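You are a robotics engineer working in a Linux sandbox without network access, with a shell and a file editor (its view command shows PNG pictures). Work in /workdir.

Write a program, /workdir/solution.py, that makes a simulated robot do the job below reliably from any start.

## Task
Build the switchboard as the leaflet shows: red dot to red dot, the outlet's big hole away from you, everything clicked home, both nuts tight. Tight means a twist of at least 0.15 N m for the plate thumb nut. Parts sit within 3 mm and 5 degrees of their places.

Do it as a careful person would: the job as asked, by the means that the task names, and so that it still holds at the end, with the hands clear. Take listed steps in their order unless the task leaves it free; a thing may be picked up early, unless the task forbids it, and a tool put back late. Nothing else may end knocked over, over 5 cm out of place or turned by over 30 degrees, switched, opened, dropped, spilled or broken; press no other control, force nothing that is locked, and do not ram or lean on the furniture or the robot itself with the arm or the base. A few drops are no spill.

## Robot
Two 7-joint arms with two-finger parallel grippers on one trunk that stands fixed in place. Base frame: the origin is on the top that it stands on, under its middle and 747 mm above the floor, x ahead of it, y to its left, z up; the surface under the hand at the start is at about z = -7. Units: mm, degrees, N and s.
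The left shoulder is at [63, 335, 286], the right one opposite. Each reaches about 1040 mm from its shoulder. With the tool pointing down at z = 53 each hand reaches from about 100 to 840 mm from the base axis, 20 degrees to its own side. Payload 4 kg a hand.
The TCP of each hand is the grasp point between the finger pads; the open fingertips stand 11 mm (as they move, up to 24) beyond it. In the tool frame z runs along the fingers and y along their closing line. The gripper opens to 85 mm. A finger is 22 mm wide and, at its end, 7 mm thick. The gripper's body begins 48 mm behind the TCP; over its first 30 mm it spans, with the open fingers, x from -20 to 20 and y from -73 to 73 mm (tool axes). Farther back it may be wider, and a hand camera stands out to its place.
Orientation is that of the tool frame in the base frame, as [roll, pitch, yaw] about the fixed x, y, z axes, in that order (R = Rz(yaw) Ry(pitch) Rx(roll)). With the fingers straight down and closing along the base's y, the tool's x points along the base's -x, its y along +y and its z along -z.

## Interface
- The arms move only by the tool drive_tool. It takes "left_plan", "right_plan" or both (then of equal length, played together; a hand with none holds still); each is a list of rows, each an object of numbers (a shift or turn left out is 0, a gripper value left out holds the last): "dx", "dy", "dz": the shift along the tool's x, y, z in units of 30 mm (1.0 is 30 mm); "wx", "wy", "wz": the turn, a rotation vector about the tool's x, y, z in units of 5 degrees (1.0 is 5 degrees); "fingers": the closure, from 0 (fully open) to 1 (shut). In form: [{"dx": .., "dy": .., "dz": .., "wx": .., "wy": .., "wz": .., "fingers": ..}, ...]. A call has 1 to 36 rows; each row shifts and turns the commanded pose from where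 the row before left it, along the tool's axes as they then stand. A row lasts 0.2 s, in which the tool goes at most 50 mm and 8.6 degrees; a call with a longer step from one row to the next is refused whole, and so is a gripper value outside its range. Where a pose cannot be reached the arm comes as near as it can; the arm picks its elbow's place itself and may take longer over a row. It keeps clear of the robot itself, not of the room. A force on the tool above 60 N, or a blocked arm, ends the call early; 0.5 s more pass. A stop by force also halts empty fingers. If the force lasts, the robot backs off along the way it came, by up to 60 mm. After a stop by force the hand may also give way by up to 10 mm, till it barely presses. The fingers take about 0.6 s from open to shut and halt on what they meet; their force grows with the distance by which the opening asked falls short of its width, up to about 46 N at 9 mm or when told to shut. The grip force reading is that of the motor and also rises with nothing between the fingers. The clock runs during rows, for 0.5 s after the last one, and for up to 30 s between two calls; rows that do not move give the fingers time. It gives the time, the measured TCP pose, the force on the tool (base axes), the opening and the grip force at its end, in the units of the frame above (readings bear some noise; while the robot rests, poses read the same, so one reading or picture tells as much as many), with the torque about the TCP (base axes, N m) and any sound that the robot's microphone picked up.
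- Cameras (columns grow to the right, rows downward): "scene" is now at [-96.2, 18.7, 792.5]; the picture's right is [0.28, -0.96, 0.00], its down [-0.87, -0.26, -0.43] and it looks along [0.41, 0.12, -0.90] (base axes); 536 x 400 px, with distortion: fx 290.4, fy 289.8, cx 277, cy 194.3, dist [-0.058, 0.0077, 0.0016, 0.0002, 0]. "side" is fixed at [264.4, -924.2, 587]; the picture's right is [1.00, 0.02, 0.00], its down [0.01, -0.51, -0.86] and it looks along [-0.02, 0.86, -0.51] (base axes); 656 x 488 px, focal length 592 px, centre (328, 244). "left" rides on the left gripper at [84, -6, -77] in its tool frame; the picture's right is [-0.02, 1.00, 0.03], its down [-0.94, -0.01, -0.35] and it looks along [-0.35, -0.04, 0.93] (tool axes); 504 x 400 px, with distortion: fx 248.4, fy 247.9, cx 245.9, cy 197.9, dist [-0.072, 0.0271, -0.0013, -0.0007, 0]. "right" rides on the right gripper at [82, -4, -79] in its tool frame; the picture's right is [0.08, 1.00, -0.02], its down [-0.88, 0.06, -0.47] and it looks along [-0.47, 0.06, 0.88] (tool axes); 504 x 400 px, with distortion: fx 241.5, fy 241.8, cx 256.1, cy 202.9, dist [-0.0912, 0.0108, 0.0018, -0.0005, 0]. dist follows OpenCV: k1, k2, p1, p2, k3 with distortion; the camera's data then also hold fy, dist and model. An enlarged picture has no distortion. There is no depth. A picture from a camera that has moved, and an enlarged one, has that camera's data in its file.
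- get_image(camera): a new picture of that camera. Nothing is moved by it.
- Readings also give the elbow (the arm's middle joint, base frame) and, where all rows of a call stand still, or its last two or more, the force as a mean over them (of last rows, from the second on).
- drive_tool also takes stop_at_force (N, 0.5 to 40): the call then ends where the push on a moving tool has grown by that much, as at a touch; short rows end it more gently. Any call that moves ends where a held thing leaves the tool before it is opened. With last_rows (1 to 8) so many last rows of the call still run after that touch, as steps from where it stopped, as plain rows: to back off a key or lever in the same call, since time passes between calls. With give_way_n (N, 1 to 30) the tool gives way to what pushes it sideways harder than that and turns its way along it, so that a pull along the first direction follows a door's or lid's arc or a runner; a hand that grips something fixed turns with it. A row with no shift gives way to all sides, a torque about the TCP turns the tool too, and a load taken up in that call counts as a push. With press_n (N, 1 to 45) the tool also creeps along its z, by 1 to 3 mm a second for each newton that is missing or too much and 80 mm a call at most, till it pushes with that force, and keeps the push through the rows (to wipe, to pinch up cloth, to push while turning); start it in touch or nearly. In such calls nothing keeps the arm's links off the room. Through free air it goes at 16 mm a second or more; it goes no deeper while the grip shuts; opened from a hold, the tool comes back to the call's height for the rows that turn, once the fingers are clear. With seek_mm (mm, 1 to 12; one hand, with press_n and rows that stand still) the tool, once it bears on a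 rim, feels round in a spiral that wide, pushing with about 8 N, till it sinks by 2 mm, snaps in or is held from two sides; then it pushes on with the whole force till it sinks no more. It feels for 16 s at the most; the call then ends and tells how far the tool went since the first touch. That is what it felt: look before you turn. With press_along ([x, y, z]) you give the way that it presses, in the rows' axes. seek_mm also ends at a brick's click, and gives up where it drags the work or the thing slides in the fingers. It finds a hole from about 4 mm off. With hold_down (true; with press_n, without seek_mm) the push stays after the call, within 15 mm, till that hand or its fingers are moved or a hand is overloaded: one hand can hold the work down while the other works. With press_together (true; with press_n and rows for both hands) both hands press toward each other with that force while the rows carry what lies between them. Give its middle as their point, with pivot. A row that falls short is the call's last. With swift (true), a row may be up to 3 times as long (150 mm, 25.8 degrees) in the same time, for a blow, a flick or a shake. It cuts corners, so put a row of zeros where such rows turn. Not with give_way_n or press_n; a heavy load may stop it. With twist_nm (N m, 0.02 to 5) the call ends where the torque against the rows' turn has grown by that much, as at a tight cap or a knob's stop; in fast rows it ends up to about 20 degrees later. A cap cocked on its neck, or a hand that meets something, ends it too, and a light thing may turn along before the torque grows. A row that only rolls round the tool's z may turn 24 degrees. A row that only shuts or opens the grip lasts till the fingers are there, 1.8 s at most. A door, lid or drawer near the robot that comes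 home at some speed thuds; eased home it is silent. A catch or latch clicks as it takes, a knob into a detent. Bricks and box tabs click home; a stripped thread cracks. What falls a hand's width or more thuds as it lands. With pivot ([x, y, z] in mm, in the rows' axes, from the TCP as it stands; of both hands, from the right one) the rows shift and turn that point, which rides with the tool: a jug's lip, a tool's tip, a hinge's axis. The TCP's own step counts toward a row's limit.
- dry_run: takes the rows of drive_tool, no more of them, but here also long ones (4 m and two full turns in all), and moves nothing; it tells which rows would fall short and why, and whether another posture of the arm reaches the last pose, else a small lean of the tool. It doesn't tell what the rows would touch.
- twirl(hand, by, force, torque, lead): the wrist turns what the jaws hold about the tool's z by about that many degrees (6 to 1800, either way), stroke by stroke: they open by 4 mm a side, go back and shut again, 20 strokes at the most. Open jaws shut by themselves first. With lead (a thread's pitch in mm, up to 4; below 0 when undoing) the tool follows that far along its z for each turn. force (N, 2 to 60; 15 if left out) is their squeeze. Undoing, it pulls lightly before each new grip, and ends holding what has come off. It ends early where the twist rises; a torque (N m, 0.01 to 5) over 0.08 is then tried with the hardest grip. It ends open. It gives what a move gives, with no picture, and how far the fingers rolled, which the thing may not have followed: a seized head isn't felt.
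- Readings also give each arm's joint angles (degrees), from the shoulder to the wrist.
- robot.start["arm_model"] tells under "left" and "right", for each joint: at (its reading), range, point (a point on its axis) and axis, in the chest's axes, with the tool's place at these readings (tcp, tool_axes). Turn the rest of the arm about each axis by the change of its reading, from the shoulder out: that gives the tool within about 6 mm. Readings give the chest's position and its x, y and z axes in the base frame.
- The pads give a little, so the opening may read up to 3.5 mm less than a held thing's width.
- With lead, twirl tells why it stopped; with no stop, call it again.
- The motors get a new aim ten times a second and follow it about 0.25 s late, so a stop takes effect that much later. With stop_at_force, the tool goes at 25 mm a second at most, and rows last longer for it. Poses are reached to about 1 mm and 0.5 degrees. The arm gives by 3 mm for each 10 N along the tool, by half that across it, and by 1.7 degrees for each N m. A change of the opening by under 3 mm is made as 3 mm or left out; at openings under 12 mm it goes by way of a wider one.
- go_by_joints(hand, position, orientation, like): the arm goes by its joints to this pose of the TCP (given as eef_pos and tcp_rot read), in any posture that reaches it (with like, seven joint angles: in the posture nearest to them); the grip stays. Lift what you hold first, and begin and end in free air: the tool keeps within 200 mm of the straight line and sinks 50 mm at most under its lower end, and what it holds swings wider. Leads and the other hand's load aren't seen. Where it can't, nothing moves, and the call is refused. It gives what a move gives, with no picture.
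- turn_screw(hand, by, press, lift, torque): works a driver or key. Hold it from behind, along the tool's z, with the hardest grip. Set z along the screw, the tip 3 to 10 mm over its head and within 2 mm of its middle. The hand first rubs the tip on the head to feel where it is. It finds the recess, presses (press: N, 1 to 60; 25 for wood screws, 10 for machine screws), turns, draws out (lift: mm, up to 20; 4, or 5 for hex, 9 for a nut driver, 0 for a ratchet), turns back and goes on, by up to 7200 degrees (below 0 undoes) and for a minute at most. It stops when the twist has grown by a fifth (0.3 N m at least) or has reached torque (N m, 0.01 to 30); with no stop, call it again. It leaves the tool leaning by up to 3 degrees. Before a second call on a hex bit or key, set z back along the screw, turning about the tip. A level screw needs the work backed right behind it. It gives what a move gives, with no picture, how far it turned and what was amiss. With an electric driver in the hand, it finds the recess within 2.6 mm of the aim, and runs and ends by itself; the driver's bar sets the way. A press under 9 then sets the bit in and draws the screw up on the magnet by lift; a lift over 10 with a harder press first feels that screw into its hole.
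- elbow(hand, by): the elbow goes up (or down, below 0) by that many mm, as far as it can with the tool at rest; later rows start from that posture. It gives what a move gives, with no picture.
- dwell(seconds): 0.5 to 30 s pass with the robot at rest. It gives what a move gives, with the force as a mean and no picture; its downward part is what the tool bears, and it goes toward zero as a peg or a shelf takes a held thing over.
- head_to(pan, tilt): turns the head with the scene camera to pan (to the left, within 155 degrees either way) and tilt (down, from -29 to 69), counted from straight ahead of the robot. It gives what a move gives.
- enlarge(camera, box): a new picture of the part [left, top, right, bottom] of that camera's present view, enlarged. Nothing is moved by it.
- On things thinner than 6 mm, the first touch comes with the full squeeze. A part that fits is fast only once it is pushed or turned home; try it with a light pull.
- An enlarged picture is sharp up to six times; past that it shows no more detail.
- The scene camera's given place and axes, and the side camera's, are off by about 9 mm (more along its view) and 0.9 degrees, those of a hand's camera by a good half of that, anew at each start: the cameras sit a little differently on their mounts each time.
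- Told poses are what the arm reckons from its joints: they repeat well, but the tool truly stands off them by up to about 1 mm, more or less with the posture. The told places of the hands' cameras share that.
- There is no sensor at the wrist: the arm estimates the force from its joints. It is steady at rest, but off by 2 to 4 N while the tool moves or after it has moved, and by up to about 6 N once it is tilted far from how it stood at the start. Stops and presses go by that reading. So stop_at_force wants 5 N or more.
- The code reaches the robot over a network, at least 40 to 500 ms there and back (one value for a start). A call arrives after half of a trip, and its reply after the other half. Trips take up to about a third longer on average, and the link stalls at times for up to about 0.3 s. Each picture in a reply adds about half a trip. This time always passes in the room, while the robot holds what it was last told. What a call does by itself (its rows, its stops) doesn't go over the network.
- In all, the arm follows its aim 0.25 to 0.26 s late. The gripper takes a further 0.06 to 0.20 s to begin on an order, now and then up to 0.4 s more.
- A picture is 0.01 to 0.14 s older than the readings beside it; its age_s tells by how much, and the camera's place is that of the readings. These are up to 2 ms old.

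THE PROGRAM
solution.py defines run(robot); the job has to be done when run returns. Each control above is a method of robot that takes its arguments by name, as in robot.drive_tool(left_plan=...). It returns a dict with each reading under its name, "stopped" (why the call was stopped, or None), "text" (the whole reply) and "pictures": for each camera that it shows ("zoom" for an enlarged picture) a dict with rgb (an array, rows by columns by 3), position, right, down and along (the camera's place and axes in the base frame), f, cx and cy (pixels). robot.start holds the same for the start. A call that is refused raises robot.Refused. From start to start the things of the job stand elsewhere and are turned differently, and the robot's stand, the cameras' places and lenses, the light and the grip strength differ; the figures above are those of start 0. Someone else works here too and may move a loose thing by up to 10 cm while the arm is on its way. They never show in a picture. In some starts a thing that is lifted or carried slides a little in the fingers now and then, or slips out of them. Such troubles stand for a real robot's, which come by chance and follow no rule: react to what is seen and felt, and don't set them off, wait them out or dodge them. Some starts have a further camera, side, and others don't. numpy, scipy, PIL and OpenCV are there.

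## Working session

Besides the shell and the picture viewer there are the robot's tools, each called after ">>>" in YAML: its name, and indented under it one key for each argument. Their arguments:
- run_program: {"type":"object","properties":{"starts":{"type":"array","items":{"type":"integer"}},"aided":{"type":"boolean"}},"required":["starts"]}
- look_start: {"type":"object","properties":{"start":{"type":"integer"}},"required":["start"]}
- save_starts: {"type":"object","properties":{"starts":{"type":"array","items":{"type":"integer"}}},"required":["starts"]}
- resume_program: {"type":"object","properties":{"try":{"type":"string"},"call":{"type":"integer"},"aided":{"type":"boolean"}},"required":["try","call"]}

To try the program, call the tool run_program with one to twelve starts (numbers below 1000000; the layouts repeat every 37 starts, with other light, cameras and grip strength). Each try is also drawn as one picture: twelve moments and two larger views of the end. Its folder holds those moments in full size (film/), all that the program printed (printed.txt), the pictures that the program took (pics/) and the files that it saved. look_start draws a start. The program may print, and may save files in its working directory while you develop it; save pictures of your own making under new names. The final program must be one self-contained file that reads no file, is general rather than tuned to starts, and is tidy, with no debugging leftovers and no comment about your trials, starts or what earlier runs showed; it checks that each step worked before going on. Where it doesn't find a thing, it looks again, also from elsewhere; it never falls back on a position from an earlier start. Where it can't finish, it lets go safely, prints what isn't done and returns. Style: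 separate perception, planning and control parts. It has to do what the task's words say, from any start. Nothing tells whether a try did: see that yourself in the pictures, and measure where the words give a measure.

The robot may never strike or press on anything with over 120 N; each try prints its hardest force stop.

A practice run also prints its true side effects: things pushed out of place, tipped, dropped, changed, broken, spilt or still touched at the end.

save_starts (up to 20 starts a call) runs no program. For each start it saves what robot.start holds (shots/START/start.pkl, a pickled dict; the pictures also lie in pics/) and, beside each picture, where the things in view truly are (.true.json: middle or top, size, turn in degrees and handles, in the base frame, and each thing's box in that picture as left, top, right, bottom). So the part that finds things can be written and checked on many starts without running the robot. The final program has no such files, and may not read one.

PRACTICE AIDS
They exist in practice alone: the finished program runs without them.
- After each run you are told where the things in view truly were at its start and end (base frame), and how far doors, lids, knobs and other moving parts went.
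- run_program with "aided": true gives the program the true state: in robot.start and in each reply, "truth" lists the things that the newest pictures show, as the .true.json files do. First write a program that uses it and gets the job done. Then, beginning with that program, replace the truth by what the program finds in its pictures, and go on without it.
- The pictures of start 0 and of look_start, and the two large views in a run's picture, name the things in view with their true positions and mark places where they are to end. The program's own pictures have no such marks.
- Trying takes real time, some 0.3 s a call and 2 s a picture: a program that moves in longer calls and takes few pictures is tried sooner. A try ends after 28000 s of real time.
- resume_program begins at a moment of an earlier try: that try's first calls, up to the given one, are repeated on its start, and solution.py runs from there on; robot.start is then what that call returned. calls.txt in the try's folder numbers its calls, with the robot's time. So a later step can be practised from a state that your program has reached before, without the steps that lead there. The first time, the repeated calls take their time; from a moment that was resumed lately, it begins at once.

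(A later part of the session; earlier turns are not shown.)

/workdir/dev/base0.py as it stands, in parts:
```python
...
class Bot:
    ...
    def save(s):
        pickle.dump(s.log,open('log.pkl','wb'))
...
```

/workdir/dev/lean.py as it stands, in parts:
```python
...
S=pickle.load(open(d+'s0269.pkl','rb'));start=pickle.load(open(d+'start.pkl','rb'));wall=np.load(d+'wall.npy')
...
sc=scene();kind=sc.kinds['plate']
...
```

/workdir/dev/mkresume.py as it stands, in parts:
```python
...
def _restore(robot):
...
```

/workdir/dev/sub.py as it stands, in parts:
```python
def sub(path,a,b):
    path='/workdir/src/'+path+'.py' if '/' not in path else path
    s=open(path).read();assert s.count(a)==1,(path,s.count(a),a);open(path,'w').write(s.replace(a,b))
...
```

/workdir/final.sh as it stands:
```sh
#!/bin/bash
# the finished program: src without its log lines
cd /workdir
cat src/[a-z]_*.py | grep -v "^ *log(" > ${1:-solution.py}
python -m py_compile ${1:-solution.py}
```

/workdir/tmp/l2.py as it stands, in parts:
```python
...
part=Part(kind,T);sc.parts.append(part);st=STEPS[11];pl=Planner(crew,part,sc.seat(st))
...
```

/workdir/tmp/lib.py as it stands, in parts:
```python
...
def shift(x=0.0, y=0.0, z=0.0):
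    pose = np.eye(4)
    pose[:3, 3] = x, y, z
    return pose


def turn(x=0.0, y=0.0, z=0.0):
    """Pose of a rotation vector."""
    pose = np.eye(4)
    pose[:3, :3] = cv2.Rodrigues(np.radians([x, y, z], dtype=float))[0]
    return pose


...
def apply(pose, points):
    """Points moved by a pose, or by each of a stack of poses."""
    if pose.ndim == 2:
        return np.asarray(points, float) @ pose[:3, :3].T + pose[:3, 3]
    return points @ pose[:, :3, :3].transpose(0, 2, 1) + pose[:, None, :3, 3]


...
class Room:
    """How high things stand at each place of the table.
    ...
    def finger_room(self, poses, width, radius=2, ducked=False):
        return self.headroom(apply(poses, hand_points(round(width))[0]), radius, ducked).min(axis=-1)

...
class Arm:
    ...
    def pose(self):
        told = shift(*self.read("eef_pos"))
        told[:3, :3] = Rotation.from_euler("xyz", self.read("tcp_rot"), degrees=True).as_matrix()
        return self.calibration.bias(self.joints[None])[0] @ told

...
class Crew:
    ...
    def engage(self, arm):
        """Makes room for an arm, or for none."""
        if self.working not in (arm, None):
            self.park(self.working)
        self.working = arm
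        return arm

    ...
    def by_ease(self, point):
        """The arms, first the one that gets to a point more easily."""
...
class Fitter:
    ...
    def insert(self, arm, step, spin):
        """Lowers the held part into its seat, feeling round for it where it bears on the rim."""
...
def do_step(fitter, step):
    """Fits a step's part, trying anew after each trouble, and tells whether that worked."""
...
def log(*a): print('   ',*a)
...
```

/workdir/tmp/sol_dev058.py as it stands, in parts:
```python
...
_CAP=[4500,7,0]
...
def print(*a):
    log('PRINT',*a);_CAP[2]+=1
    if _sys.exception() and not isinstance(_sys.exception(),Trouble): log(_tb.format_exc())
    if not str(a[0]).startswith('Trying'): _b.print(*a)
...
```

```bash
cd /workdir && export OMP_NUM_THREADS=1 && grep -n -A10 "^def frame_shape" src/b_solid.py && cat > tmp/ed3.py <<'EOF'
import sys; sys.path.insert(0,'/workdir/dev')
from sub import sub
sub('g_recognise','''    lying = np.vstack([poses[poses[:, 2, 3] < box_pose[2, 3] + 60] for poses in seeds])
''','''    ceiling = box_pose[2, 3] + 60
    lying = np.vstack([poses[poses[:, 2, 3] < ceiling] for poses in seeds])
''')
sub('g_recognise','''    return max(guesses, key=lambda guess: guess[0])[1]
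''','''    return max(guesses, key=lambda guess: (guess[1][2, 3] < ceiling, guess[0]))[1]
''')
sub('n_plan','''        """Ways to draw the part, or a long one's end, into the open with shut fingertips: arm, first and last pose."""
        end = self.kind.solids[whim & 2]
        corners = apply(self.part.pose, end.corners) if self.kind.long else self.part.corners
        middle, heights''','''        """Ways to draw the part into the open with shut fingertips: arm, first and last pose.

        A long part is drawn by its lower rail if it leans, and else by an end.
        """
        pieces = [self.part.corners]
        if self.kind.long:
            ends, rails = ([apply(self.part.pose, solid.corners) for solid in self.kind.solids[k:4:2]] for k in (0, 1))
            pieces = [ends[whim // 2 % 2]]
            if abs(self.part.pose[2, 1]) > 0.3:
                pieces.insert(0, min(rails, key=lambda rail: rail[:, 2].max()))
        for corners in pieces:
            yield from self._drags_by(corners, whim)

    def _drags_by(self, corners, whim):
        middle, heights''')
sub('n_plan','''        for arm in self.crew.by_ease(middle):
            total''','''        costs[Room(self.crew.scene).finger_room(starts, 0) < -4] = np.inf
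        for arm in self.crew.by_ease(middle):
            total''')
EOF
python tmp/ed3.py && sed -i 's/ends, rails = (\[apply(self.part.pose/ends, sides = ([apply(self.part.pose/; s/min(rails, key=lambda rail: rail\[:, 2\].max())/min(sides, key=lambda rail: rail[:, 2].max())/' src/n_plan.py && ./mk.sh tmp/x_cap.py && sed -i 's/^for calls in.*/for calls in((943,946,949),):/' tmp/l2.py && python tmp/l2.py && cat > tmp/l3.py <<'EOF'
import sys;sys.path.insert(0,'/workdir/dev')
from lean import *
S['parts']=[(p.kind.name,p.pose,p.fitted) for p in sc.parts];S['lost']=[('plate',shift(288,-230,90)@turn(z=-85),False)];S['working']='left';S['call']=849
pickle.dump(S,open(d+'s0849.pkl','wb'))
EOF
python tmp/l3.py && cat > tmp/x_lean.py <<'EOF'
_CAP[0]=9000;_CAP[1]=6
def _go(robot):
    crew,lookout,fitter,to_do=_restore(robot)
    for a in crew.arms: a.aim=a.pose
    log('DONE',do_step(fitter,to_do[0]));crew.engage(None)
EOF
python dev/mkresume.py 087_start1146 849 tmp/x_lean.py
```

```text
99:def frame_shape(outer, window, z, colour):
100-    """Four bars round a window; both are given as (length, width)."""
101-    solids = []
102-    for side in (-0.5, 0.5):
103-        solids.append(block(sorted((side * window[0], side * outer[0])), outer[1], z, colour, sharp=True))
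104-        solids.append(block(window[0], sorted((side * window[1], side * outer[1])), z, colour, sharp=True))
105-    return solids
106-
107-
108-FOOT_END = -120
109-STANDS, POST = trunk_shape()
955 955
true [ 237.9 -190.5   36.5] yaw -88 tilt 56
(943, 946, 949) rough at truth [1388.8]
 found [ 233.8 -193.1   34.2] yaw -87 tilt 48 [1748.1] 4.1
 found [ 233.8 -193.1   34.2] yaw -87 tilt 48 [1748.1] 4.0
 measured [ 233.4 -193.1   36.4] yaw -88 tilt 49 0.32 0.93 True
grasps False 0
grasps True 0
drag 0 right [ 218.2 -193.4   46.5] [ 186.2 -193.4   46.5] [-0.2 -0.1 -1. ]
drag 1 right [ 215.7 -193.4   46.5] [ 183.7 -193.4   46.5] [-0.2 -0.1 -1. ]
drag 2 right [ 218.2 -193.4   46.5] [ 186.2 -193.4   46.5] [-0.2 -0.1 -1. ]
drag 3 right [ 215.7 -193.4   46.5] [ 183.7 -193.4   46.5] [-0.2 -0.1 -1. ]
955 955
```

>>> resume_program:
  try: "086_start1146"
  call: 849

```text
start 1146: the program ran to its end; ended at 2014 s after 252 calls; force stops 0; side effects: none; picture: runs/088_start1146/film.png
truly, at the start (base frame, mm): module grid middle [430.0, -465.0, 9.0], turned 100.0 degrees; face plate middle [425.0, -36.0, 9.0], turned -83.0 degrees; fuse module middle [345.0, -660.0, 6.0], turned 157.0 degrees; indicator module middle [174.0, -14.0, 6.0], turned 79.0 degrees; outlet module middle [65.0, -587.0, 10.0], turned 144.0 degrees; switch module middle [251.0, 53.0, 6.0], turned -20.0 degrees; switch module middle [261.0, -768.0, 6.0], turned -81.0 degrees; switch module middle [234.0, 204.0, 6.0], turned -19.0 degrees; switch module middle [169.0, -458.0, 6.0], turned -121.0 degrees; switch module middle [367.0, 215.0, 6.0], turned 62.0 degrees; bell push module middle [27.0, -116.0, 6.0], turned 19.0 degrees; fan regulator module middle [124.0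, -111.0, 16.0], turned 55.0 degrees; fuse carrier middle [206.0, -675.0, 2.0], turned 116.0 degrees; regulator cap middle [114.0, 114.0, 3.0], turned -102.0 degrees; plate thumb nut middle [228.0, -565.0, 3.0], turned 58.0 degrees; plate thumb nut middle [245.0, -652.0, 3.0], turned 28.0 degrees
truly, at the end (base frame, mm): module grid middle [287.0, -257.0, 47.0], turned -85.0 degrees; face plate middle [287.0, -257.0, 56.0], turned -85.0 degrees; fuse module middle [276.0, -121.0, 53.0], turned -85.0 degrees; indicator module middle [278.0, -145.0, 52.0], turned 94.0 degrees; outlet module middle [281.0, -183.0, 51.0], turned -85.0 degrees; switch module middle [287.0, -245.0, 53.0], turned -85.0 degrees; switch module middle [291.0, -294.0, 53.0], turned -85.0 degrees; switch module middle [289.0, -270.0, 53.0], turned -85.0 degrees; switch module middle [284.0, -220.0, 54.0], turned -85.0 degrees; switch module middle [293.0, -319.0, 53.0], turned -85.0 degrees; bell push module middle [295.0, -344.0, 53.0], turned -85.0 degrees; fan regulator module middle [298.0, -381.0, 56.0], turned -85.0 degrees; fuse carrier middle [206.0, -675.0, 2.0], turned 116.0 degrees; regulator cap middle [106.0, 137.0, 3.0], turned -93.0 degrees; plate thumb nut middle [228.0, -565.0, 3.0], turned 58.0 degrees; plate thumb nut middle [245.0, -652.0, 3.0], turned 28.0 degrees
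```

```bash
cd /workdir && cp tmp/final_086.py solution.py && d=$(ls -dt runs/* | head -1) && echo $d && grep -v " mv \|posture" $d/out.txt | cut -c1-220 | head -90
```

```text
runs/088_start1146
[1544 c852] WALL 4.0000000000000036 816.233115883833 [90, 90]
[1574 c866] still cap 0.46
[1592 c878] note plate [ 237.6 -190.2   36.3] 57 m 0.23 s 0.95 
[1592 c878] ADVANCE plate [ 237.6 -190.2   36.3] rss 209 cpu 8
[1608 c884]   .. stopped in row 11 (right hand): the force on the tool changed by as much as was asked; the commanded pose now lies on the row's line, as far along as the tool got
[1614 c886] dragged [ 218.1 -193.1   46.2] [ 186.1 -193.1   46.2] [ 186.3 -193.5   20.7] 15
[1615 c887] PRINT Trying again: no hand can take the plate as it lies.
[1646 c910] note plate [ 234.  -188.5   34.7] 51 m 0.39 s 0.89 
[1646 c910] ADVANCE plate [ 234.  -188.5   34.7] rss 216 cpu 15
[1658 c915]   .. stopped in row 15 (right hand): the force on the tool changed by as much as was asked; the commanded pose now lies on the row's line, as far along as the tool got
[1664 c917] dragged [ 216.2 -190.7   46.5] [ 185.3 -199.    46.5] [ 186.  -197.9   20.8] 30
[1666 c918] PRINT Trying again: no hand can take the plate as it lies.
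[1695 c941] note plate [ 217.5 -191.7    9.6] 13 m 0.38 s 0.95 
[1695 c941] ADVANCE plate [ 217.5 -191.7    9.6] rss 219 cpu 21
[1716 c946] move plate left 14.0 [180.   26.   -5.1] lean 17 w 10 30 togo 0.0
[1734 c952] confirm [-0.  -0.1 -0. ] [-0.  0.  0.] m 0.40 s 0.95 
[1740 c956] grip 0.3 [-0.6 -0.4 -0.2] [-0.6  0.1  0.9] 38.3
[1756 c963]   .. stopped in row 14 (left hand): the force on the tool changed by as much as was asked; the commanded pose now lies on the row's line, as far along as the tool got
[1756 c963] laid [ 0.  -0.2 -0.1] [-0.4 -0.6  2.1]
[1759 c965] ADVANCE plate [180.   26.   -0.9] rss 276 cpu 23
[1759 c965] move plate left 6.3 final lean 0 w 64 84 togo 0.0
[1763 c969] confirm [0.4 0.  0. ] [ 0.  -0.   0.1] m 0.49 s 0.88 
[1768 c972] grip 0.0 [-0.1  0.3  0.5] [1.1 0.5 1.3] 38.2
[1774 c976]   .. stopped in row 12 (left hand): the held thing left the tool; the commanded pose is now the measured one
[1774 c976] PRINT Trying again: the plate slipped in the left hand.
[1792 c987] still cap -0.52
[1834 c1005] note plate [213.6 -59.   51.5] 27 m 0.61 s 0.98 
[1834 c1005] odd [106.  135.7  -5.1] 0.81
[1834 c1005] odd [77.5 19.7 -5.1] 0.56
[1834 c1005] odd [263.7 -41.5   7.3] 0.22
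[1834 c1005] odd [210.9 -50.2   7.3] 0.18
[1834 c1005] odd [311.3 -37.7  -5.1] 0.16
[1834 c1005] odd [-83.4 -43.7  -5.1] 0.15
[1834 c1005] odd [ -77.3 -110.3   -5.1] 0.14
[1834 c1005] odd [ 215.9 -192.8   -5.1] 0.14
[1845 c1011] note cap [45.5 10.6  3.5] 180 m -0.19 s 0.15 
[1855 c1017] note carrier [269.7 -72.4  24. ] 90 m -0.50 s 0.00 
[1863 c1023] note nut [184.5 -63.8  19.3] 90 m -0.26 s 0.05 
[1873 c1029] note cap [317.4 -16.9   9.1] 90 m -0.93 s 0.09 
[1886 c1035] note cap [ 238.2 -188.9    8.9] 90 m -0.84 s 0.57 
[1898 c1041] note cap [106.1 136.9   3.5] 8 m 0.76 s 0.85 
[1898 c1041] ADVANCE plate [213.6 -59.   51.5] rss 276 cpu 48
[1915 c1046] move plate left 12.4 final lean 24 w 64 84 togo 0.0
[1927 c1052] confirm [-0.5 -0.3  0. ] [ 0.  -0.1 -0.1] m 0.51 s 0.88 
[1936 c1058] grip 0.0 [ 0.3 -0.2  0. ] [-0.3 -2.6  0.1] 38.8
[1946 c1063] load [-0.3  0.5 -0.5] [-0.3 -0.4 -0.2] m 0.20 s 0.95 
[1946 c1064] align grid [ 1.  -0.9  0.1] 0.1 0.95 276
[1953 c1069] trimmed [-0.2 -0.6 23.8] [-0.3 -0.3 -0.1]
[1955 c1070]   .. stopped in row 9 (left hand): the force on the tool changed by as much as was asked; the commanded pose now lies on the row's line, as far along as the tool got
[1955 c1070] felt [ 1.3 -0.2 15.4] [0.8 0.7 2.2] [-0.2  0.1  0. ]
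[1959 c1072] sought {} [ 0.9  0.2 15.4]
[1966 c1073]   .. the left tool went since the first touch: [-0.6, 1.5, -5.7] stopped in row 7 (left hand): it sank and bears again, or is held from two sides; the commanded pose is now the measured one
[1968 c1074] sought {'seek_mm': 3} [-1.9 -0.5  9.7]
[1970 c1076] load [-1.5 -0.2  3.1] [ 1.6 -1.2 -0.2] m 0.08 s 0.89 
[1970 c1077] align grid [-1.  -0.1  0. ] 0.0 0.94 253
[1974 c1079] trimmed [ 0.2  0.2 23.4] [-0.  -0.1  0. ]
[1978 c1080] felt [0.7 0.1 0.4] [ 1.8 -2.9  3.7] [-0.2  0.2 -0.2]
[1982 c1082] pressed [0.7 0.1 0.3]
[2008 c1099] align grid [-0.   0.4  0.1] -0.13 0.88 751
[2008 c1099] verify plate 2.8 1.5 0.3 m 0.74 s 0.96 
[2008 c1099] ACCEPT plate
[2008 c1099] DONE True
```

```bash
cd /workdir && ./final.sh && awk 'length>120' solution.py; python dev/unused.py solution.py; grep -n "open(\|pickle\|truth" solution.py; cp solution.py tmp/final_089.py; rm -rf tmp/src_089; cp -r src tmp/src_089; diff tmp/final_086.py solution.py
```

```text
def run 2856
undefined set()
1216,1217c1216,1220
< def find_long_part(views, part, heights):
<     """The likeliest pose of the grid or the plate, which has been moved or has fallen from where it was."""
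---
> def find_long_part(views, part, heights, box_pose):
>     """The likeliest pose of the grid or the plate, which has been moved or has fallen from where it was.
> 
>     It may lie on anything low, or lean against either side of the box.
>     """
1222c1225,1231
<     return climb(evidence, kind, np.vstack(seeds), (8, 5, 4, 8, 2, 2), 40, level)[1]
---
>     ceiling = box_pose[2, 3] + 60
>     lying = np.vstack([poses[poses[:, 2, 3] < ceiling] for poses in seeds])
>     guesses = [climb(evidence, kind, lying, (8, 5, 4, 8, 2, 2), 40, level)]
>     for side in (1, -1):
>         leaning = scattered(box_pose @ shift(0, 48 * side, -8) @ turn(x=-55 * side), kind, (140, 12, 6, 25, 1, 5), 3000)
>         guesses.append(climb(evidence, kind, leaning, (8, 3, 2, 6, 0.5, 1), 12, box_pose))
>     return max(guesses, key=lambda guess: (guess[1][2, 3] < ceiling, guess[0]))[1]
1831,1833c1840,1853
<         """Ways to draw the part, or a long one's end, into the open with shut fingertips: arm, first and last pose."""
<         end = self.kind.solids[whim & 2]
<         corners = apply(self.part.pose, end.corners) if self.kind.long else self.part.corners
---
>         """Ways to draw the part into the open with shut fingertips: arm, first and last pose.
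> 
>         A long part is drawn by its lower rail if it leans, and else by an end.
>         """
>         pieces = [self.part.corners]
>         if self.kind.long:
>             ends, sides = ([apply(self.part.pose, solid.corners) for solid in self.kind.solids[k:4:2]] for k in (0, 1))
>             pieces = [ends[whim // 2 % 2]]
>             if abs(self.part.pose[2, 1]) > 0.3:
>                 pieces.insert(0, min(sides, key=lambda rail: rail[:, 2].max()))
>         for corners in pieces:
>             yield from self._drags_by(corners, whim)
> 
>     def _drags_by(self, corners, whim):
1844a1865
>         costs[Room(self.crew.scene).finger_room(starts, 0) < -4] = np.inf
2394c2415,2416
<         self.inspect_long(Part(part.kind, find_long_part(self.scene.dress(views), part, self.scene.heights())))
---
>         pose = find_long_part(self.scene.dress(views), part, self.scene.heights(), self.scene.box.pose)
>         self.inspect_long(Part(part.kind, pose))
```

>>> run_program:
  starts: [1122,1125,1126,1132,1183,6001,6010,6019,6023,6028]

```text
start 1122: the program ran to its end; ended at 1559 s after 770 calls; force stops 0; side effects: none; picture: runs/089_start1122/film.png
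truly, at the start (base frame, mm): module grid middle [435.0, 46.0, 10.0], turned -88.0 degrees; face plate middle [446.0, -442.0, 12.0], turned -80.0 degrees; fuse module middle [131.0, -194.0, 9.0], turned -21.0 degrees; indicator module middle [83.0, -49.0, 9.0], turned -139.0 degrees; outlet module middle [233.0, 189.0, 12.0], turned -34.0 degrees; switch module middle [208.0, -592.0, 9.0], turned -72.0 degrees; switch module middle [472.0, -197.0, 9.0], turned -98.0 degrees; switch module middle [347.0, 50.0, 9.0], turned 1.0 degrees; switch module middle [272.0, 61.0, 9.0], turned -157.0 degrees; switch module middle [272.0, -517.0, 9.0], turned 112.0 degrees; bell push module middle [202.0, -174.0, 9.0], turned -179.0 degrees; fan regulator module middle [194.0, -278.0, 17.0], turned 98.0 degrees; fuse carrier middle [341.0, -511.0, 5.0], turned -95.0 degrees; regulator cap middle [491.0, -322.0, 6.0], turned -159.0 degrees; plate thumb nut middle [144.0, -485.0, 6.0], turned -160.0 degrees; plate thumb nut middle [117.0, -614.0, 6.0], turned -30.0 degrees
truly, at the end (base frame, mm): module grid middle [294.0, -234.0, 46.0], turned -90.0 degrees; face plate middle [446.0, -442.0, 12.0], turned -80.0 degrees; fuse module middle [295.0, -109.0, 52.0], turned -90.0 degrees; indicator module middle [295.0, -132.0, 51.0], turned 90.0 degrees; outlet module middle [294.0, -166.0, 49.0], turned -90.0 degrees; switch module middle [294.0, -291.0, 51.0], turned -90.0 degrees; switch module middle [294.0, -200.0, 51.0], turned -91.0 degrees; switch module middle [294.0, -223.0, 51.0], turned -90.0 degrees; switch module middle [294.0, -268.0, 52.0], turned -90.0 degrees; switch module middle [294.0, -245.0, 52.0], turned -90.0 degrees; bell push module middle [294.0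, -314.0, 51.0], turned -90.0 degrees; fan regulator module middle [293.0, -348.0, 54.0], turned 90.0 degrees; fuse carrier middle [341.0, -511.0, 5.0], turned -95.0 degrees; regulator cap middle [491.0, -322.0, 6.0], turned -159.0 degrees; plate thumb nut middle [144.0, -485.0, 6.0], turned -160.0 degrees; plate thumb nut middle [117.0, -614.0, 6.0], turned -30.0 degrees
Stopped: the left hand ended 18 mm and 1 degrees short.
Not done: plate, cap, carrier, nut, nut

start 1125: the program ran to its end; ended at 2315 s after 1016 calls; force stops 0; side effects: none; picture: runs/089_start1125/film.png
truly, at the start (base frame, mm): module grid middle [409.0, -181.0, 11.0], turned -88.0 degrees; face plate middle [443.0, 241.0, 11.0], turned -93.0 degrees; fuse module middle [407.0, 538.0, 8.0], turned -177.0 degrees; indicator module middle [250.0, -236.0, 8.0], turned -88.0 degrees; outlet module middle [36.0, 170.0, 12.0], turned -110.0 degrees; switch module middle [145.0, 269.0, 8.0], turned 14.0 degrees; switch module middle [321.0, 424.0, 8.0], turned 103.0 degrees; switch module middle [115.0, 162.0, 8.0], turned -102.0 degrees; switch module middle [341.0, 342.0, 8.0], turned -128.0 degrees; switch module middle [314.0, -230.0, 8.0], turned -27.0 degrees; bell push module middle [259.0, 400.0, 8.0], turned -150.0 degrees; fan regulator module middle [152.0, -12.0, 17.0], turned 79.0 degrees; fuse carrier middle [501.0, -163.0, 4.0], turned 157.0 degrees; regulator cap middle [175.0, -65.0, 5.0], turned 176.0 degrees; plate thumb nut middle [204.0, -207.0, 5.0], turned 96.0 degrees; plate thumb nut middle [157.0, -281.0, 5.0], turned 73.0 degrees
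truly, at the end (base frame, mm): module grid middle [286.0, 34.0, 46.0], turned -91.0 degrees; face plate middle [286.0, 34.0, 53.0], turned -91.0 degrees; fuse module middle [289.0, 159.0, 51.0], turned 89.0 degrees; indicator module middle [289.0, 136.0, 50.0], turned -91.0 degrees; outlet module middle [288.0, 102.0, 49.0], turned -91.0 degrees; switch module middle [287.0, 45.0, 51.0], turned -91.0 degrees; switch module middle [285.0, -23.0, 51.0], turned -91.0 degrees; switch module middle [287.0, 68.0, 51.0], turned -91.0 degrees; switch module middle [286.0, -1.0, 51.0], turned -91.0 degrees; switch module middle [286.0, 22.0, 51.0], turned -91.0 degrees; bell push module middle [285.0, -46.0, 51.0], turned -91.0 degrees; fan regulator module middle [284.0, -80.0, 54.0], turned 88.0 degrees; fuse carrier middle [289.0, 159.0, 74.0], turned 89.0 degrees; regulator cap middle [284.0, -80.0, 71.0], turned -176.0 degrees; plate thumb nut middle [289.0, 196.0, 65.0], turned -49.0 degrees; plate thumb nut middle [282.0, -130.0, 65.0], turned -143.0 degrees
The switchboard is built.

start 1126: the program ran to its end; ended at 2006 s after 942 calls; force stops 0; side effects: none; picture: runs/089_start1126/film.png
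truly, at the start (base frame, mm): module grid middle [435.0, 60.0, 6.0], turned -89.0 degrees; face plate middle [426.0, -325.0, 3.0], turned 85.0 degrees; fuse module middle [72.0, 198.0, 3.0], turned -63.0 degrees; indicator module middle [301.0, 175.0, 3.0], turned 64.0 degrees; outlet module middle [344.0, 104.0, 6.0], turned 170.0 degrees; switch module middle [331.0, -531.0, 3.0], turned -107.0 degrees; switch module middle [173.0, -519.0, 3.0], turned 55.0 degrees; switch module middle [373.0, 33.0, 3.0], turned -13.0 degrees; switch module middle [353.0, 337.0, 3.0], turned 125.0 degrees; switch module middle [222.0, 336.0, 3.0], turned 100.0 degrees; bell push module middle [130.0, -402.0, 3.0], turned 112.0 degrees; fan regulator module middle [334.0, -469.0, 11.0], turned -80.0 degrees; fuse carrier middle [132.0, -197.0, -1.0], turned -139.0 degrees; regulator cap middle [511.0, 138.0, 0.0], turned 142.0 degrees; plate thumb nut middle [221.0, -504.0, 0.0], turned -76.0 degrees; plate thumb nut middle [174.0, -302.0, 0.0], turned 68.0 degrees
truly, at the end (base frame, mm): module grid middle [301.0, -160.0, 39.0], turned -89.0 degrees; face plate middle [300.0, -160.0, 47.0], turned 91.0 degrees; fuse module middle [298.0, -37.0, 45.0], turned -89.0 degrees; indicator module middle [298.0, -59.0, 44.0], turned -89.0 degrees; outlet module middle [299.0, -93.0, 42.0], turned -89.0 degrees; switch module middle [301.0, -148.0, 45.0], turned -89.0 degrees; switch module middle [301.0, -171.0, 45.0], turned -89.0 degrees; switch module middle [300.0, -126.0, 44.0], turned -89.0 degrees; switch module middle [302.0, -193.0, 44.0], turned -88.0 degrees; switch module middle [302.0, -215.0, 45.0], turned -89.0 degrees; bell push module middle [303.0, -238.0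, 44.0], turned -88.0 degrees; fan regulator module middle [303.0, -271.0, 47.0], turned 91.0 degrees; fuse carrier middle [298.0, -37.0, 67.0], turned 91.0 degrees; regulator cap middle [303.0, -271.0, 64.0], turned 131.0 degrees; plate thumb nut middle [304.0, -318.0, 58.0], turned -151.0 degrees; plate thumb nut middle [296.0, 1.0, 58.0], turned -100.0 degrees
The switchboard is built.

start 1132: the program ran to its end; ended at 2345 s after 1000 calls; force stops 0; side effects: none; picture: runs/089_start1132/film.png
truly, at the start (base frame, mm): module grid middle [442.0, 175.0, 11.0], turned -97.0 degrees; face plate middle [369.0, -377.0, 11.0], turned -94.0 degrees; fuse module middle [312.0, 419.0, 8.0], turned 165.0 degrees; indicator module middle [263.0, -496.0, 8.0], turned 169.0 degrees; outlet module middle [248.0, -273.0, 12.0], turned 171.0 degrees; switch module middle [139.0, -370.0, 8.0], turned -43.0 degrees; switch module middle [220.0, 324.0, 8.0], turned 48.0 degrees; switch module middle [378.0, -51.0, 8.0], turned -113.0 degrees; switch module middle [369.0, 352.0, 8.0], turned -23.0 degrees; switch module middle [252.0, -399.0, 8.0], turned -114.0 degrees; bell push module middle [154.0, -269.0, 8.0], turned -89.0 degrees; fan regulator module middle [73.0, 115.0, 17.0], turned -19.0 degrees; fuse carrier middle [208.0, 3.0, 4.0], turned 76.0 degrees; regulator cap middle [514.0, 77.0, 5.0], turned -11.0 degrees; plate thumb nut middle [319.0, 225.0, 5.0], turned -175.0 degrees; plate thumb nut middle [202.0, -77.0, 5.0], turned 57.0 degrees
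truly, at the end (base frame, mm): module grid middle [279.0, -26.0, 45.0], turned -96.0 degrees; face plate middle [279.0, -25.0, 52.0], turned 84.0 degrees; fuse module middle [293.0, 95.0, 50.0], turned -96.0 degrees; indicator module middle [291.0, 73.0, 49.0], turned -96.0 degrees; outlet module middle [287.0, 40.0, 48.0], turned -96.0 degrees; switch module middle [273.0, -81.0, 50.0], turned -96.0 degrees; switch module middle [281.0, -15.0, 50.0], turned -96.0 degrees; switch module middle [283.0, 7.0, 50.0], turned -97.0 degrees; switch module middle [276.0, -59.0, 50.0], turned -96.0 degrees; switch module middle [278.0, -37.0, 50.0], turned -96.0 degrees; bell push module middle [271.0, -104.0, 50.0], turned -96.0 degrees; fan regulator module middle [267.0, -137.0, 53.0], turned -96.0 degrees; fuse carrier middle [293.0, 95.0, 72.0], turned -96.0 degrees; regulator cap middle [267.0, -137.0, 70.0], turned 3.0 degrees; plate thumb nut middle [296.0, 133.0, 64.0], turned 22.0 degrees; plate thumb nut middle [261.0, -183.0, 64.0], turned -178.0 degrees
Trying again: the nut doesn't get tight.
The switchboard is built.

start 1183: the program ran to its end; ended at 1630 s after 827 calls; force stops 0; side effects: none; picture: runs/089_start1183/film.png
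truly, at the start (base frame, mm): module grid middle [430.0, -465.0, 9.0], turned 100.0 degrees; face plate middle [425.0, -36.0, 9.0], turned -83.0 degrees; fuse module middle [345.0, -660.0, 6.0], turned 157.0 degrees; indicator module middle [174.0, -14.0, 6.0], turned 79.0 degrees; outlet module middle [65.0, -587.0, 10.0], turned 144.0 degrees; switch module middle [251.0, 53.0, 6.0], turned -20.0 degrees; switch module middle [261.0, -768.0, 6.0], turned -81.0 degrees; switch module middle [234.0, 204.0, 6.0], turned -19.0 degrees; switch module middle [169.0, -458.0, 6.0], turned -121.0 degrees; switch module middle [367.0, 215.0, 6.0], turned 62.0 degrees; bell push module middle [27.0, -116.0, 6.0], turned 19.0 degrees; fan regulator module middle [124.0, -111.0, 16.0], turned 55.0 degrees; fuse carrier middle [206.0, -675.0, 2.0], turned 116.0 degrees; regulator cap middle [114.0, 114.0, 3.0], turned -102.0 degrees; plate thumb nut middle [228.0, -565.0, 3.0], turned 58.0 degrees; plate thumb nut middle [245.0, -652.0, 3.0], turned 28.0 degrees
truly, at the end (base frame, mm): module grid middle [289.0, -257.0, 47.0], turned -85.0 degrees; face plate middle [425.0, -36.0, 9.0], turned -83.0 degrees; fuse module middle [278.0, -120.0, 54.0], turned -85.0 degrees; indicator module middle [280.0, -145.0, 52.0], turned 95.0 degrees; outlet module middle [282.0, -182.0, 51.0], turned -85.0 degrees; switch module middle [288.0, -244.0, 53.0], turned -85.0 degrees; switch module middle [292.0, -294.0, 54.0], turned -85.0 degrees; switch module middle [290.0, -269.0, 53.0], turned -85.0 degrees; switch module middle [286.0, -219.0, 53.0], turned -85.0 degrees; switch module middle [294.0, -319.0, 53.0], turned -85.0 degrees; bell push module middle [296.0, -343.0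, 53.0], turned -85.0 degrees; fan regulator module middle [299.0, -381.0, 56.0], turned -85.0 degrees; fuse carrier middle [206.0, -675.0, 2.0], turned 116.0 degrees; regulator cap middle [114.0, 114.0, 3.0], turned -102.0 degrees; plate thumb nut middle [228.0, -565.0, 3.0], turned 58.0 degrees; plate thumb nut middle [245.0, -652.0, 3.0], turned 28.0 degrees
Stopped: the left hand ended 17 mm and 1 degrees short.
Not done: plate, cap, carrier, nut, nut

start 6001: the program ran to its end; ended at 2547 s after 1056 calls; force stops 0; side effects: none; picture: runs/089_start6001/film.png
truly, at the start (base frame, mm): module grid middle [407.0, -290.0, 8.0], turned 100.0 degrees; face plate middle [397.0, 139.0, 8.0], turned 84.0 degrees; fuse module middle [25.0, -415.0, 6.0], turned 74.0 degrees; indicator module middle [294.0, 424.0, 6.0], turned -71.0 degrees; outlet module middle [115.0, -203.0, 10.0], turned 75.0 degrees; switch module middle [485.0, -298.0, 6.0], turned -87.0 degrees; switch module middle [268.0, 232.0, 6.0], turned 112.0 degrees; switch module middle [281.0, -456.0, 6.0], turned 32.0 degrees; switch module middle [252.0, 337.0, 6.0], turned -96.0 degrees; switch module middle [161.0, 320.0, 6.0], turned -174.0 degrees; bell push module middle [333.0, -556.0, 6.0], turned -168.0 degrees; fan regulator module middle [18.0, 149.0, 15.0], turned 132.0 degrees; fuse carrier middle [154.0, -110.0, 2.0], turned 67.0 degrees; regulator cap middle [186.0, 208.0, 2.0], turned 38.0 degrees; plate thumb nut middle [131.0, 28.0, 2.0], turned -68.0 degrees; plate thumb nut middle [181.0, -312.0, 2.0], turned 110.0 degrees
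truly, at the end (base frame, mm): module grid middle [275.0, -74.0, 47.0], turned -87.0 degrees; face plate middle [275.0, -74.0, 55.0], turned 93.0 degrees; fuse module middle [267.0, 62.0, 53.0], turned 94.0 degrees; indicator module middle [269.0, 38.0, 52.0], turned 94.0 degrees; outlet module middle [271.0, 1.0, 50.0], turned -87.0 degrees; switch module middle [275.0, -61.0, 52.0], turned -87.0 degrees; switch module middle [273.0, -36.0, 53.0], turned -87.0 degrees; switch module middle [276.0, -86.0, 52.0], turned -87.0 degrees; switch module middle [279.0, -135.0, 52.0], turned -87.0 degrees; switch module middle [278.0, -111.0, 52.0], turned -87.0 degrees; bell push module middle [281.0, -160.0, 52.0], turned -87.0 degrees; fan regulator module middle [283.0, -197.0, 55.0], turned 93.0 degrees; fuse carrier middle [267.0, 62.0, 77.0], turned 93.0 degrees; regulator cap middle [283.0, -197.0, 74.0], turned 108.0 degrees; plate thumb nut middle [264.0, 103.0, 68.0], turned 24.0 degrees; plate thumb nut middle [286.0, -251.0, 68.0], turned -84.0 degrees
Trying again: the grid slipped in the right hand.
Trying again: the switch slipped in the left hand.
Trying again: the switch slipped in the right hand.
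Trying again: the cap isn't where it was.
The switchboard is built.

start 6010: the program ran to its end; ended at 5558 s after 2739 calls; force stops 0; side effects: none; picture: runs/089_start6010/film.png
truly, at the start (base frame, mm): module grid middle [435.0, 59.0, 6.0], turned -89.0 degrees; face plate middle [426.0, -325.0, 3.0], turned 85.0 degrees; fuse module middle [72.0, 198.0, 3.0], turned -63.0 degrees; indicator module middle [301.0, 174.0, 3.0], turned 64.0 degrees; outlet module middle [344.0, 104.0, 6.0], turned 170.0 degrees; switch module middle [331.0, -531.0, 3.0], turned -107.0 degrees; switch module middle [172.0, -519.0, 3.0], turned 55.0 degrees; switch module middle [373.0, 33.0, 3.0], turned -13.0 degrees; switch module middle [353.0, 337.0, 3.0], turned 125.0 degrees; switch module middle [222.0, 336.0, 3.0], turned 100.0 degrees; bell push module middle [130.0, -402.0, 3.0], turned 112.0 degrees; fan regulator module middle [333.0, -470.0, 11.0], turned -80.0 degrees; fuse carrier middle [132.0, -197.0, -1.0], turned -139.0 degrees; regulator cap middle [511.0, 138.0, 0.0], turned 142.0 degrees; plate thumb nut middle [221.0, -504.0, 0.0], turned -76.0 degrees; plate thumb nut middle [174.0, -302.0, 0.0], turned 68.0 degrees
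truly, at the end (base frame, mm): module grid middle [178.0, -122.0, 6.0], turned -101.0 degrees; face plate middle [426.0, -325.0, 3.0], turned 85.0 degrees; fuse module middle [201.0, -2.0, 12.0], turned -101.0 degrees; indicator module middle [197.0, -24.0, 10.0], turned -101.0 degrees; outlet module middle [190.0, -57.0, 9.0], turned -101.0 degrees; switch module middle [179.0, -111.0, 11.0], turned -101.0 degrees; switch module middle [175.0, -133.0, 11.0], turned -101.0 degrees; switch module middle [184.0, -89.0, 11.0], turned -101.0 degrees; switch module middle [170.0, -155.0, 11.0], turned -101.0 degrees; switch module middle [166.0, -177.0, 11.0], turned -100.0 degrees; bell push module middle [162.0, -199.0, 11.0], turned -101.0 degrees; fan regulator module middle [155.0, -231.0, 14.0], turned 79.0 degrees; fuse carrier middle [118.0, -195.0, -1.0], turned -139.0 degrees; regulator cap middle [511.0, 138.0, 0.0], turned 142.0 degrees; plate thumb nut middle [221.0, -504.0, 0.0], turned -76.0 degrees; plate thumb nut middle [176.0, -304.0, 0.0], turned 68.0 degrees
Trying again: the switch slipped in the right hand.
Trying again: the switch slipped in the right hand.
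Trying again: the switch is nowhere to be seen.
Trying again: the switch is nowhere to be seen.
Trying again: the switch is nowhere to be seen.
Trying again: the switch is nowhere to be seen.
Trying again: the switch is nowhere to be seen.
Trying again: the switch is nowhere to be seen.
Trying again: the switch is nowhere to be seen.
Trying again: the switch is nowhere to be seen.
Trying again: the switch is nowhere to be seen.
Trying again: the switch is nowhere to be seen.
Trying again: the switch is nowhere to be seen.
Trying again: the switch is nowhere to be seen.
Trying again: the switch is nowhere to be seen.
Trying again: the switch is nowhere to be seen.
Trying again: the switch is nowhere to be seen.
Trying again: the switch is nowhere to be seen.
Trying again: the switch is nowhere to be seen.
Trying again: the switch is nowhere to be seen.
Trying again: the switch is nowhere to be seen.
Trying again: the switch is nowhere to be seen.
Trying again: the right hand ended 69 mm and 10 degrees short.
Trying again: the left hand ended 19 mm and 3 degrees short.
Trying again: the left hand ended 56 mm and 8 degrees short.
Stopped: the switch has come loose.
Not done: plate, cap, carrier, nut, nut

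start 6019: the program ran to its end; ended at 2481 s after 1120 calls; force stops 0; side effects: none; picture: runs/089_start6019/film.png
truly, at the start (base frame, mm): module grid middle [463.0, 240.0, 7.0], turned -74.0 degrees; face plate middle [432.0, -159.0, 7.0], turned -96.0 degrees; fuse module middle [73.0, -193.0, 5.0], turned -78.0 degrees; indicator module middle [316.0, -276.0, 5.0], turned 132.0 degrees; outlet module middle [284.0, 322.0, 8.0], turned -10.0 degrees; switch module middle [522.0, -40.0, 5.0], turned -124.0 degrees; switch module middle [363.0, 311.0, 5.0], turned -15.0 degrees; switch module middle [170.0, 378.0, 5.0], turned -123.0 degrees; switch module middle [218.0, 195.0, 5.0], turned -15.0 degrees; switch module middle [247.0, -255.0, 5.0], turned 62.0 degrees; bell push module middle [212.0, 0.0, 5.0], turned -66.0 degrees; fan regulator module middle [211.0, -375.0, 14.0], turned -164.0 degrees; fuse carrier middle [348.0, -398.0, 0.0], turned -43.0 degrees; regulator cap middle [129.0, 14.0, 1.0], turned -71.0 degrees; plate thumb nut middle [321.0, 416.0, 1.0], turned -168.0 degrees; plate thumb nut middle [232.0, 69.0, 1.0], turned 70.0 degrees
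truly, at the end (base frame, mm): module grid middle [309.0, 36.0, 45.0], turned -89.0 degrees; face plate middle [309.0, 36.0, 53.0], turned -89.0 degrees; fuse module middle [308.0, 169.0, 50.0], turned -89.0 degrees; indicator module middle [308.0, 145.0, 50.0], turned 91.0 degrees; outlet module middle [308.0, 108.0, 48.0], turned -89.0 degrees; switch module middle [309.0, 23.0, 50.0], turned -89.0 degrees; switch module middle [309.0, 48.0, 50.0], turned -89.0 degrees; switch module middle [310.0, -25.0, 50.0], turned -89.0 degrees; switch module middle [309.0, 72.0, 50.0], turned -89.0 degrees; switch module middle [310.0, -1.0, 50.0], turned -89.0 degrees; bell push module middle [310.0, -49.0, 50.0], turned -89.0 degrees; fan regulator module middle [311.0, -86.0, 53.0], turned -89.0 degrees; fuse carrier middle [308.0, 169.0, 75.0], turned -89.0 degrees; regulator cap middle [311.0, -86.0, 72.0], turned -73.0 degrees; plate thumb nut middle [310.0, -137.0, 65.0], turned 71.0 degrees; plate thumb nut middle [306.0, 210.0, 65.0], turned -17.0 degrees
Trying again: the fingers met something beside the fuse.
Trying again: the nut doesn't get tight.
Trying again: the nut isn't where it was.
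The switchboard is built.

start 6023: the program ran to its end; ended at 2081 s after 984 calls; force stops 0; side effects: none; picture: runs/089_start6023/film.png
truly, at the start (base frame, mm): module grid middle [387.0, 357.0, 11.0], turned -86.0 degrees; face plate middle [448.0, -76.0, 11.0], turned -81.0 degrees; fuse module middle [245.0, -332.0, 8.0], turned 78.0 degrees; indicator module middle [281.0, 593.0, 8.0], turned -123.0 degrees; outlet module middle [295.0, 468.0, 12.0], turned 145.0 degrees; switch module middle [530.0, 438.0, 8.0], turned -156.0 degrees; switch module middle [317.0, -412.0, 8.0], turned 88.0 degrees; switch module middle [213.0, 473.0, 8.0], turned -2.0 degrees; switch module middle [186.0, 577.0, 8.0], turned -169.0 degrees; switch module middle [180.0, -302.0, 8.0], turned -37.0 degrees; bell push module middle [461.0, 328.0, 8.0], turned -140.0 degrees; fan regulator module middle [374.0, -144.0, 17.0], turned 167.0 degrees; fuse carrier middle [454.0, 144.0, 4.0], turned -164.0 degrees; regulator cap middle [149.0, 38.0, 5.0], turned -170.0 degrees; plate thumb nut middle [72.0, 249.0, 5.0], turned -16.0 degrees; plate thumb nut middle [167.0, -205.0, 5.0], turned 135.0 degrees
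truly, at the end (base frame, mm): module grid middle [284.0, 113.0, 45.0], turned -83.0 degrees; face plate middle [284.0, 113.0, 52.0], turned -83.0 degrees; fuse module middle [270.0, 235.0, 50.0], turned -83.0 degrees; indicator module middle [272.0, 213.0, 49.0], turned -84.0 degrees; outlet module middle [276.0, 180.0, 48.0], turned -83.0 degrees; switch module middle [280.0, 147.0, 50.0], turned -83.0 degrees; switch module middle [288.0, 80.0, 50.0], turned -84.0 degrees; switch module middle [290.0, 58.0, 50.0], turned -84.0 degrees; switch module middle [285.0, 102.0, 50.0], turned -83.0 degrees; switch module middle [283.0, 125.0, 50.0], turned -83.0 degrees; bell push module middle [293.0, 36.0, 50.0], turned -83.0 degrees; fan regulator module middle [297.0, 3.0, 53.0], turned 97.0 degrees; fuse carrier middle [270.0, 235.0, 72.0], turned -83.0 degrees; regulator cap middle [297.0, 3.0, 69.0], turned -169.0 degrees; plate thumb nut middle [265.0, 271.0, 63.0], turned -70.0 degrees; plate thumb nut middle [302.0, -44.0, 63.0], turned 28.0 degrees
Trying again: the fuse isn't where it was.
The switchboard is built.

start 6028: the program ran to its end; ended at 2267 s after 1064 calls; force stops 1, the hardest at 65 N; side effects: none; picture: runs/089_start6028/film.png
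truly, at the start (base frame, mm): module grid middle [404.0, -104.0, 5.0], turned -86.0 degrees; face plate middle [383.0, -534.0, 5.0], turned -91.0 degrees; fuse module middle [126.0, -241.0, 3.0], turned -154.0 degrees; indicator module middle [380.0, -846.0, 3.0], turned -17.0 degrees; outlet module middle [6.0, -738.0, 7.0], turned 176.0 degrees; switch module middle [486.0, -130.0, 3.0], turned 49.0 degrees; switch module middle [282.0, 194.0, 3.0], turned 56.0 degrees; switch module middle [264.0, -663.0, 3.0], turned -164.0 degrees; switch module middle [33.0, -239.0, 3.0], turned 16.0 degrees; switch module middle [99.0, 41.0, 3.0], turned -7.0 degrees; bell push module middle [215.0, -81.0, 3.0], turned -91.0 degrees; fan regulator module middle [96.0, -551.0, 13.0], turned -164.0 degrees; fuse carrier middle [466.0, -584.0, -1.0], turned 99.0 degrees; plate thumb nut middle [174.0, -383.0, 0.0], turned 34.0 degrees; plate thumb nut middle [244.0, 3.0, 0.0], turned -143.0 degrees; leaflet middle [659.0, -243.0, 115.0], turned -103.0 degrees
truly, at the end (base frame, mm): module grid middle [261.0, -323.0, 44.0], turned -92.0 degrees; face plate middle [262.0, -323.0, 53.0], turned 88.0 degrees; fuse module middle [266.0, -185.0, 51.0], turned -92.0 degrees; indicator module middle [265.0, -210.0, 49.0], turned 88.0 degrees; outlet module middle [264.0, -247.0, 48.0], turned -92.0 degrees; switch module middle [262.0, -310.0, 50.0], turned -92.0 degrees; switch module middle [259.0, -386.0, 51.0], turned -92.0 degrees; switch module middle [261.0, -335.0, 50.0], turned -92.0 degrees; switch module middle [262.0, -285.0, 50.0], turned -92.0 degrees; switch module middle [260.0, -360.0, 50.0], turned -92.0 degrees; bell push module middle [259.0, -411.0,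 50.0], turned -92.0 degrees; fan regulator module middle [257.0, -448.0, 53.0], turned -92.0 degrees; fuse carrier middle [266.0, -185.0, 76.0], turned -92.0 degrees; regulator cap middle [257.0, -448.0, 72.0], turned 126.0 degrees; plate thumb nut middle [256.0, -502.0, 66.0], turned 176.0 degrees; plate thumb nut middle [268.0, -143.0, 66.0], turned 48.0 degrees
Trying again: the switch isn't where it was.
The switchboard is built.
```

```bash
cd /workdir && for s in 1122 1183; do tail -14 runs/089_start$s/calls.txt | awk '{printf "%s:%s:%s ", $1,$2,$4} END{print ""}'; done; cat > tmp/m6010.py <<'EOF'
import glob,os,json
from PIL import Image, ImageDraw
r='/workdir/runs/089_start6010/'
L=[l.split() for l in open(r+'calls.txt')]
calls=[int(l[0]) for l in L if l[-1]=='enlarge']
pics=sorted(glob.glob(r+'pics/*_zoom.png'),key=lambda f:int(os.path.basename(f).split('_')[0]))
of=dict(zip(calls,pics))
k=next(i for i in range(90,len(calls)-7) if calls[i+6]-calls[i]==12)
ids=calls[k-28:k+2]
print(ids)
print(' '.join(f'{l[0]}:{l[1]}:{l[-1][:5]}' for l in L[ids[3]-1:ids[-2]] if l[-1]!='dry_run'))
W,H=315,248
im=Image.new('RGB',(W*6,H*5))
for n,i in enumerate(ids):
    p=Image.open(of[i]).convert('RGB').resize((W,H)); ImageDraw.Draw(p).text((5,5),str(i),fill=(255,0,0))
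    im.paste(p,((n%6)*W,(n//6)*H))
im.save('/workdir/tmp/m6010.png')
EOF
python tmp/m6010.py
```

```text
757:1527.2:drive_tool 758:1528.3:drive_tool 759:1531.8:drive_tool 760:1534.0:drive_tool 761:1536.0:drive_tool 762:1538.3:drive_tool 763:1540.4:drive_tool 764:1542.6:drive_tool 765:1544.7:drive_tool 766:1546.2:drive_tool 767:1548.0:drive_tool 768:1548.4:dry_run 769:1556.4:drive_tool 770:1559.3:drive_tool 
814:1596.1:drive_tool 815:1597.2:drive_tool 816:1600.8:drive_tool 817:1602.9:drive_tool 818:1605.0:drive_tool 819:1607.2:drive_tool 820:1609.3:drive_tool 821:1611.4:drive_tool 822:1613.5:drive_tool 823:1614.9:drive_tool 824:1616.6:drive_tool 825:1617.0:dry_run 826:1625.7:drive_tool 827:1629.6:drive_tool 
[758, 770, 773, 776, 781, 792, 795, 798, 801, 804, 807, 810, 813, 816, 819, 823, 826, 829, 832, 835, 839, 842, 845, 848, 851, 854, 857, 861, 867, 869]
776:1639.3:enlar 778:1648.7:drive 779:1652.0:go_by 780:1653.2:drive 781:1653.6:enlar 782:1655.5:drive 783:1657.9:drive 784:1660.1:drive 785:1661.9:drive 786:1663.4:drive 788:1666.0:drive 789:1667.2:drive 791:1670.1:drive 792:1670.5:enlar 794:1674.1:drive 795:1674.5:enlar 797:1680.3:drive 798:1680.7:enlar 800:1684.6:drive 801:1684.9:enlar 803:1689.8:drive 804:1690.1:enlar 806:1695.6:drive 807:1696.0:enlar 809:1700.6:drive 810:1700.9:enlar 812:1706.2:drive 813:1706.6:enlar 815:1710.8:drive 816:1711.2:enlar 818:1716.4:drive 819:1716.7:enlar 821:1727.2:drive 822:1729.7:elbow 823:1730.0:enlar 825:1733.9:drive 826:1734.2:enlar 828:1739.2:drive 829:1739.5:enlar 831:1743.6:drive 832:1743.9:enlar 834:1749.9:drive 835:1750.3:enlar 837:1759.2:drive 838:1761.7:go_by 839:1762.0:enlar 841:1765.7:drive 842:1766.0:enlar 844:1770.5:drive 845:1770.9:enlar 847:1774.5:drive 848:1774.9:enlar 850:1781.6:drive 851:1781.9:enlar 853:1790.9:drive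 854:1791.3:enlar 856:1794.9:drive 857:1795.2:enlar 859:1802.0:drive 860:1804.6:go_by 861:1805.0:enlar 863:1818.2:drive 864:1819.2:drive 865:1823.4:go_by 866:1825.8:drive 867:1826.1:enlar
```

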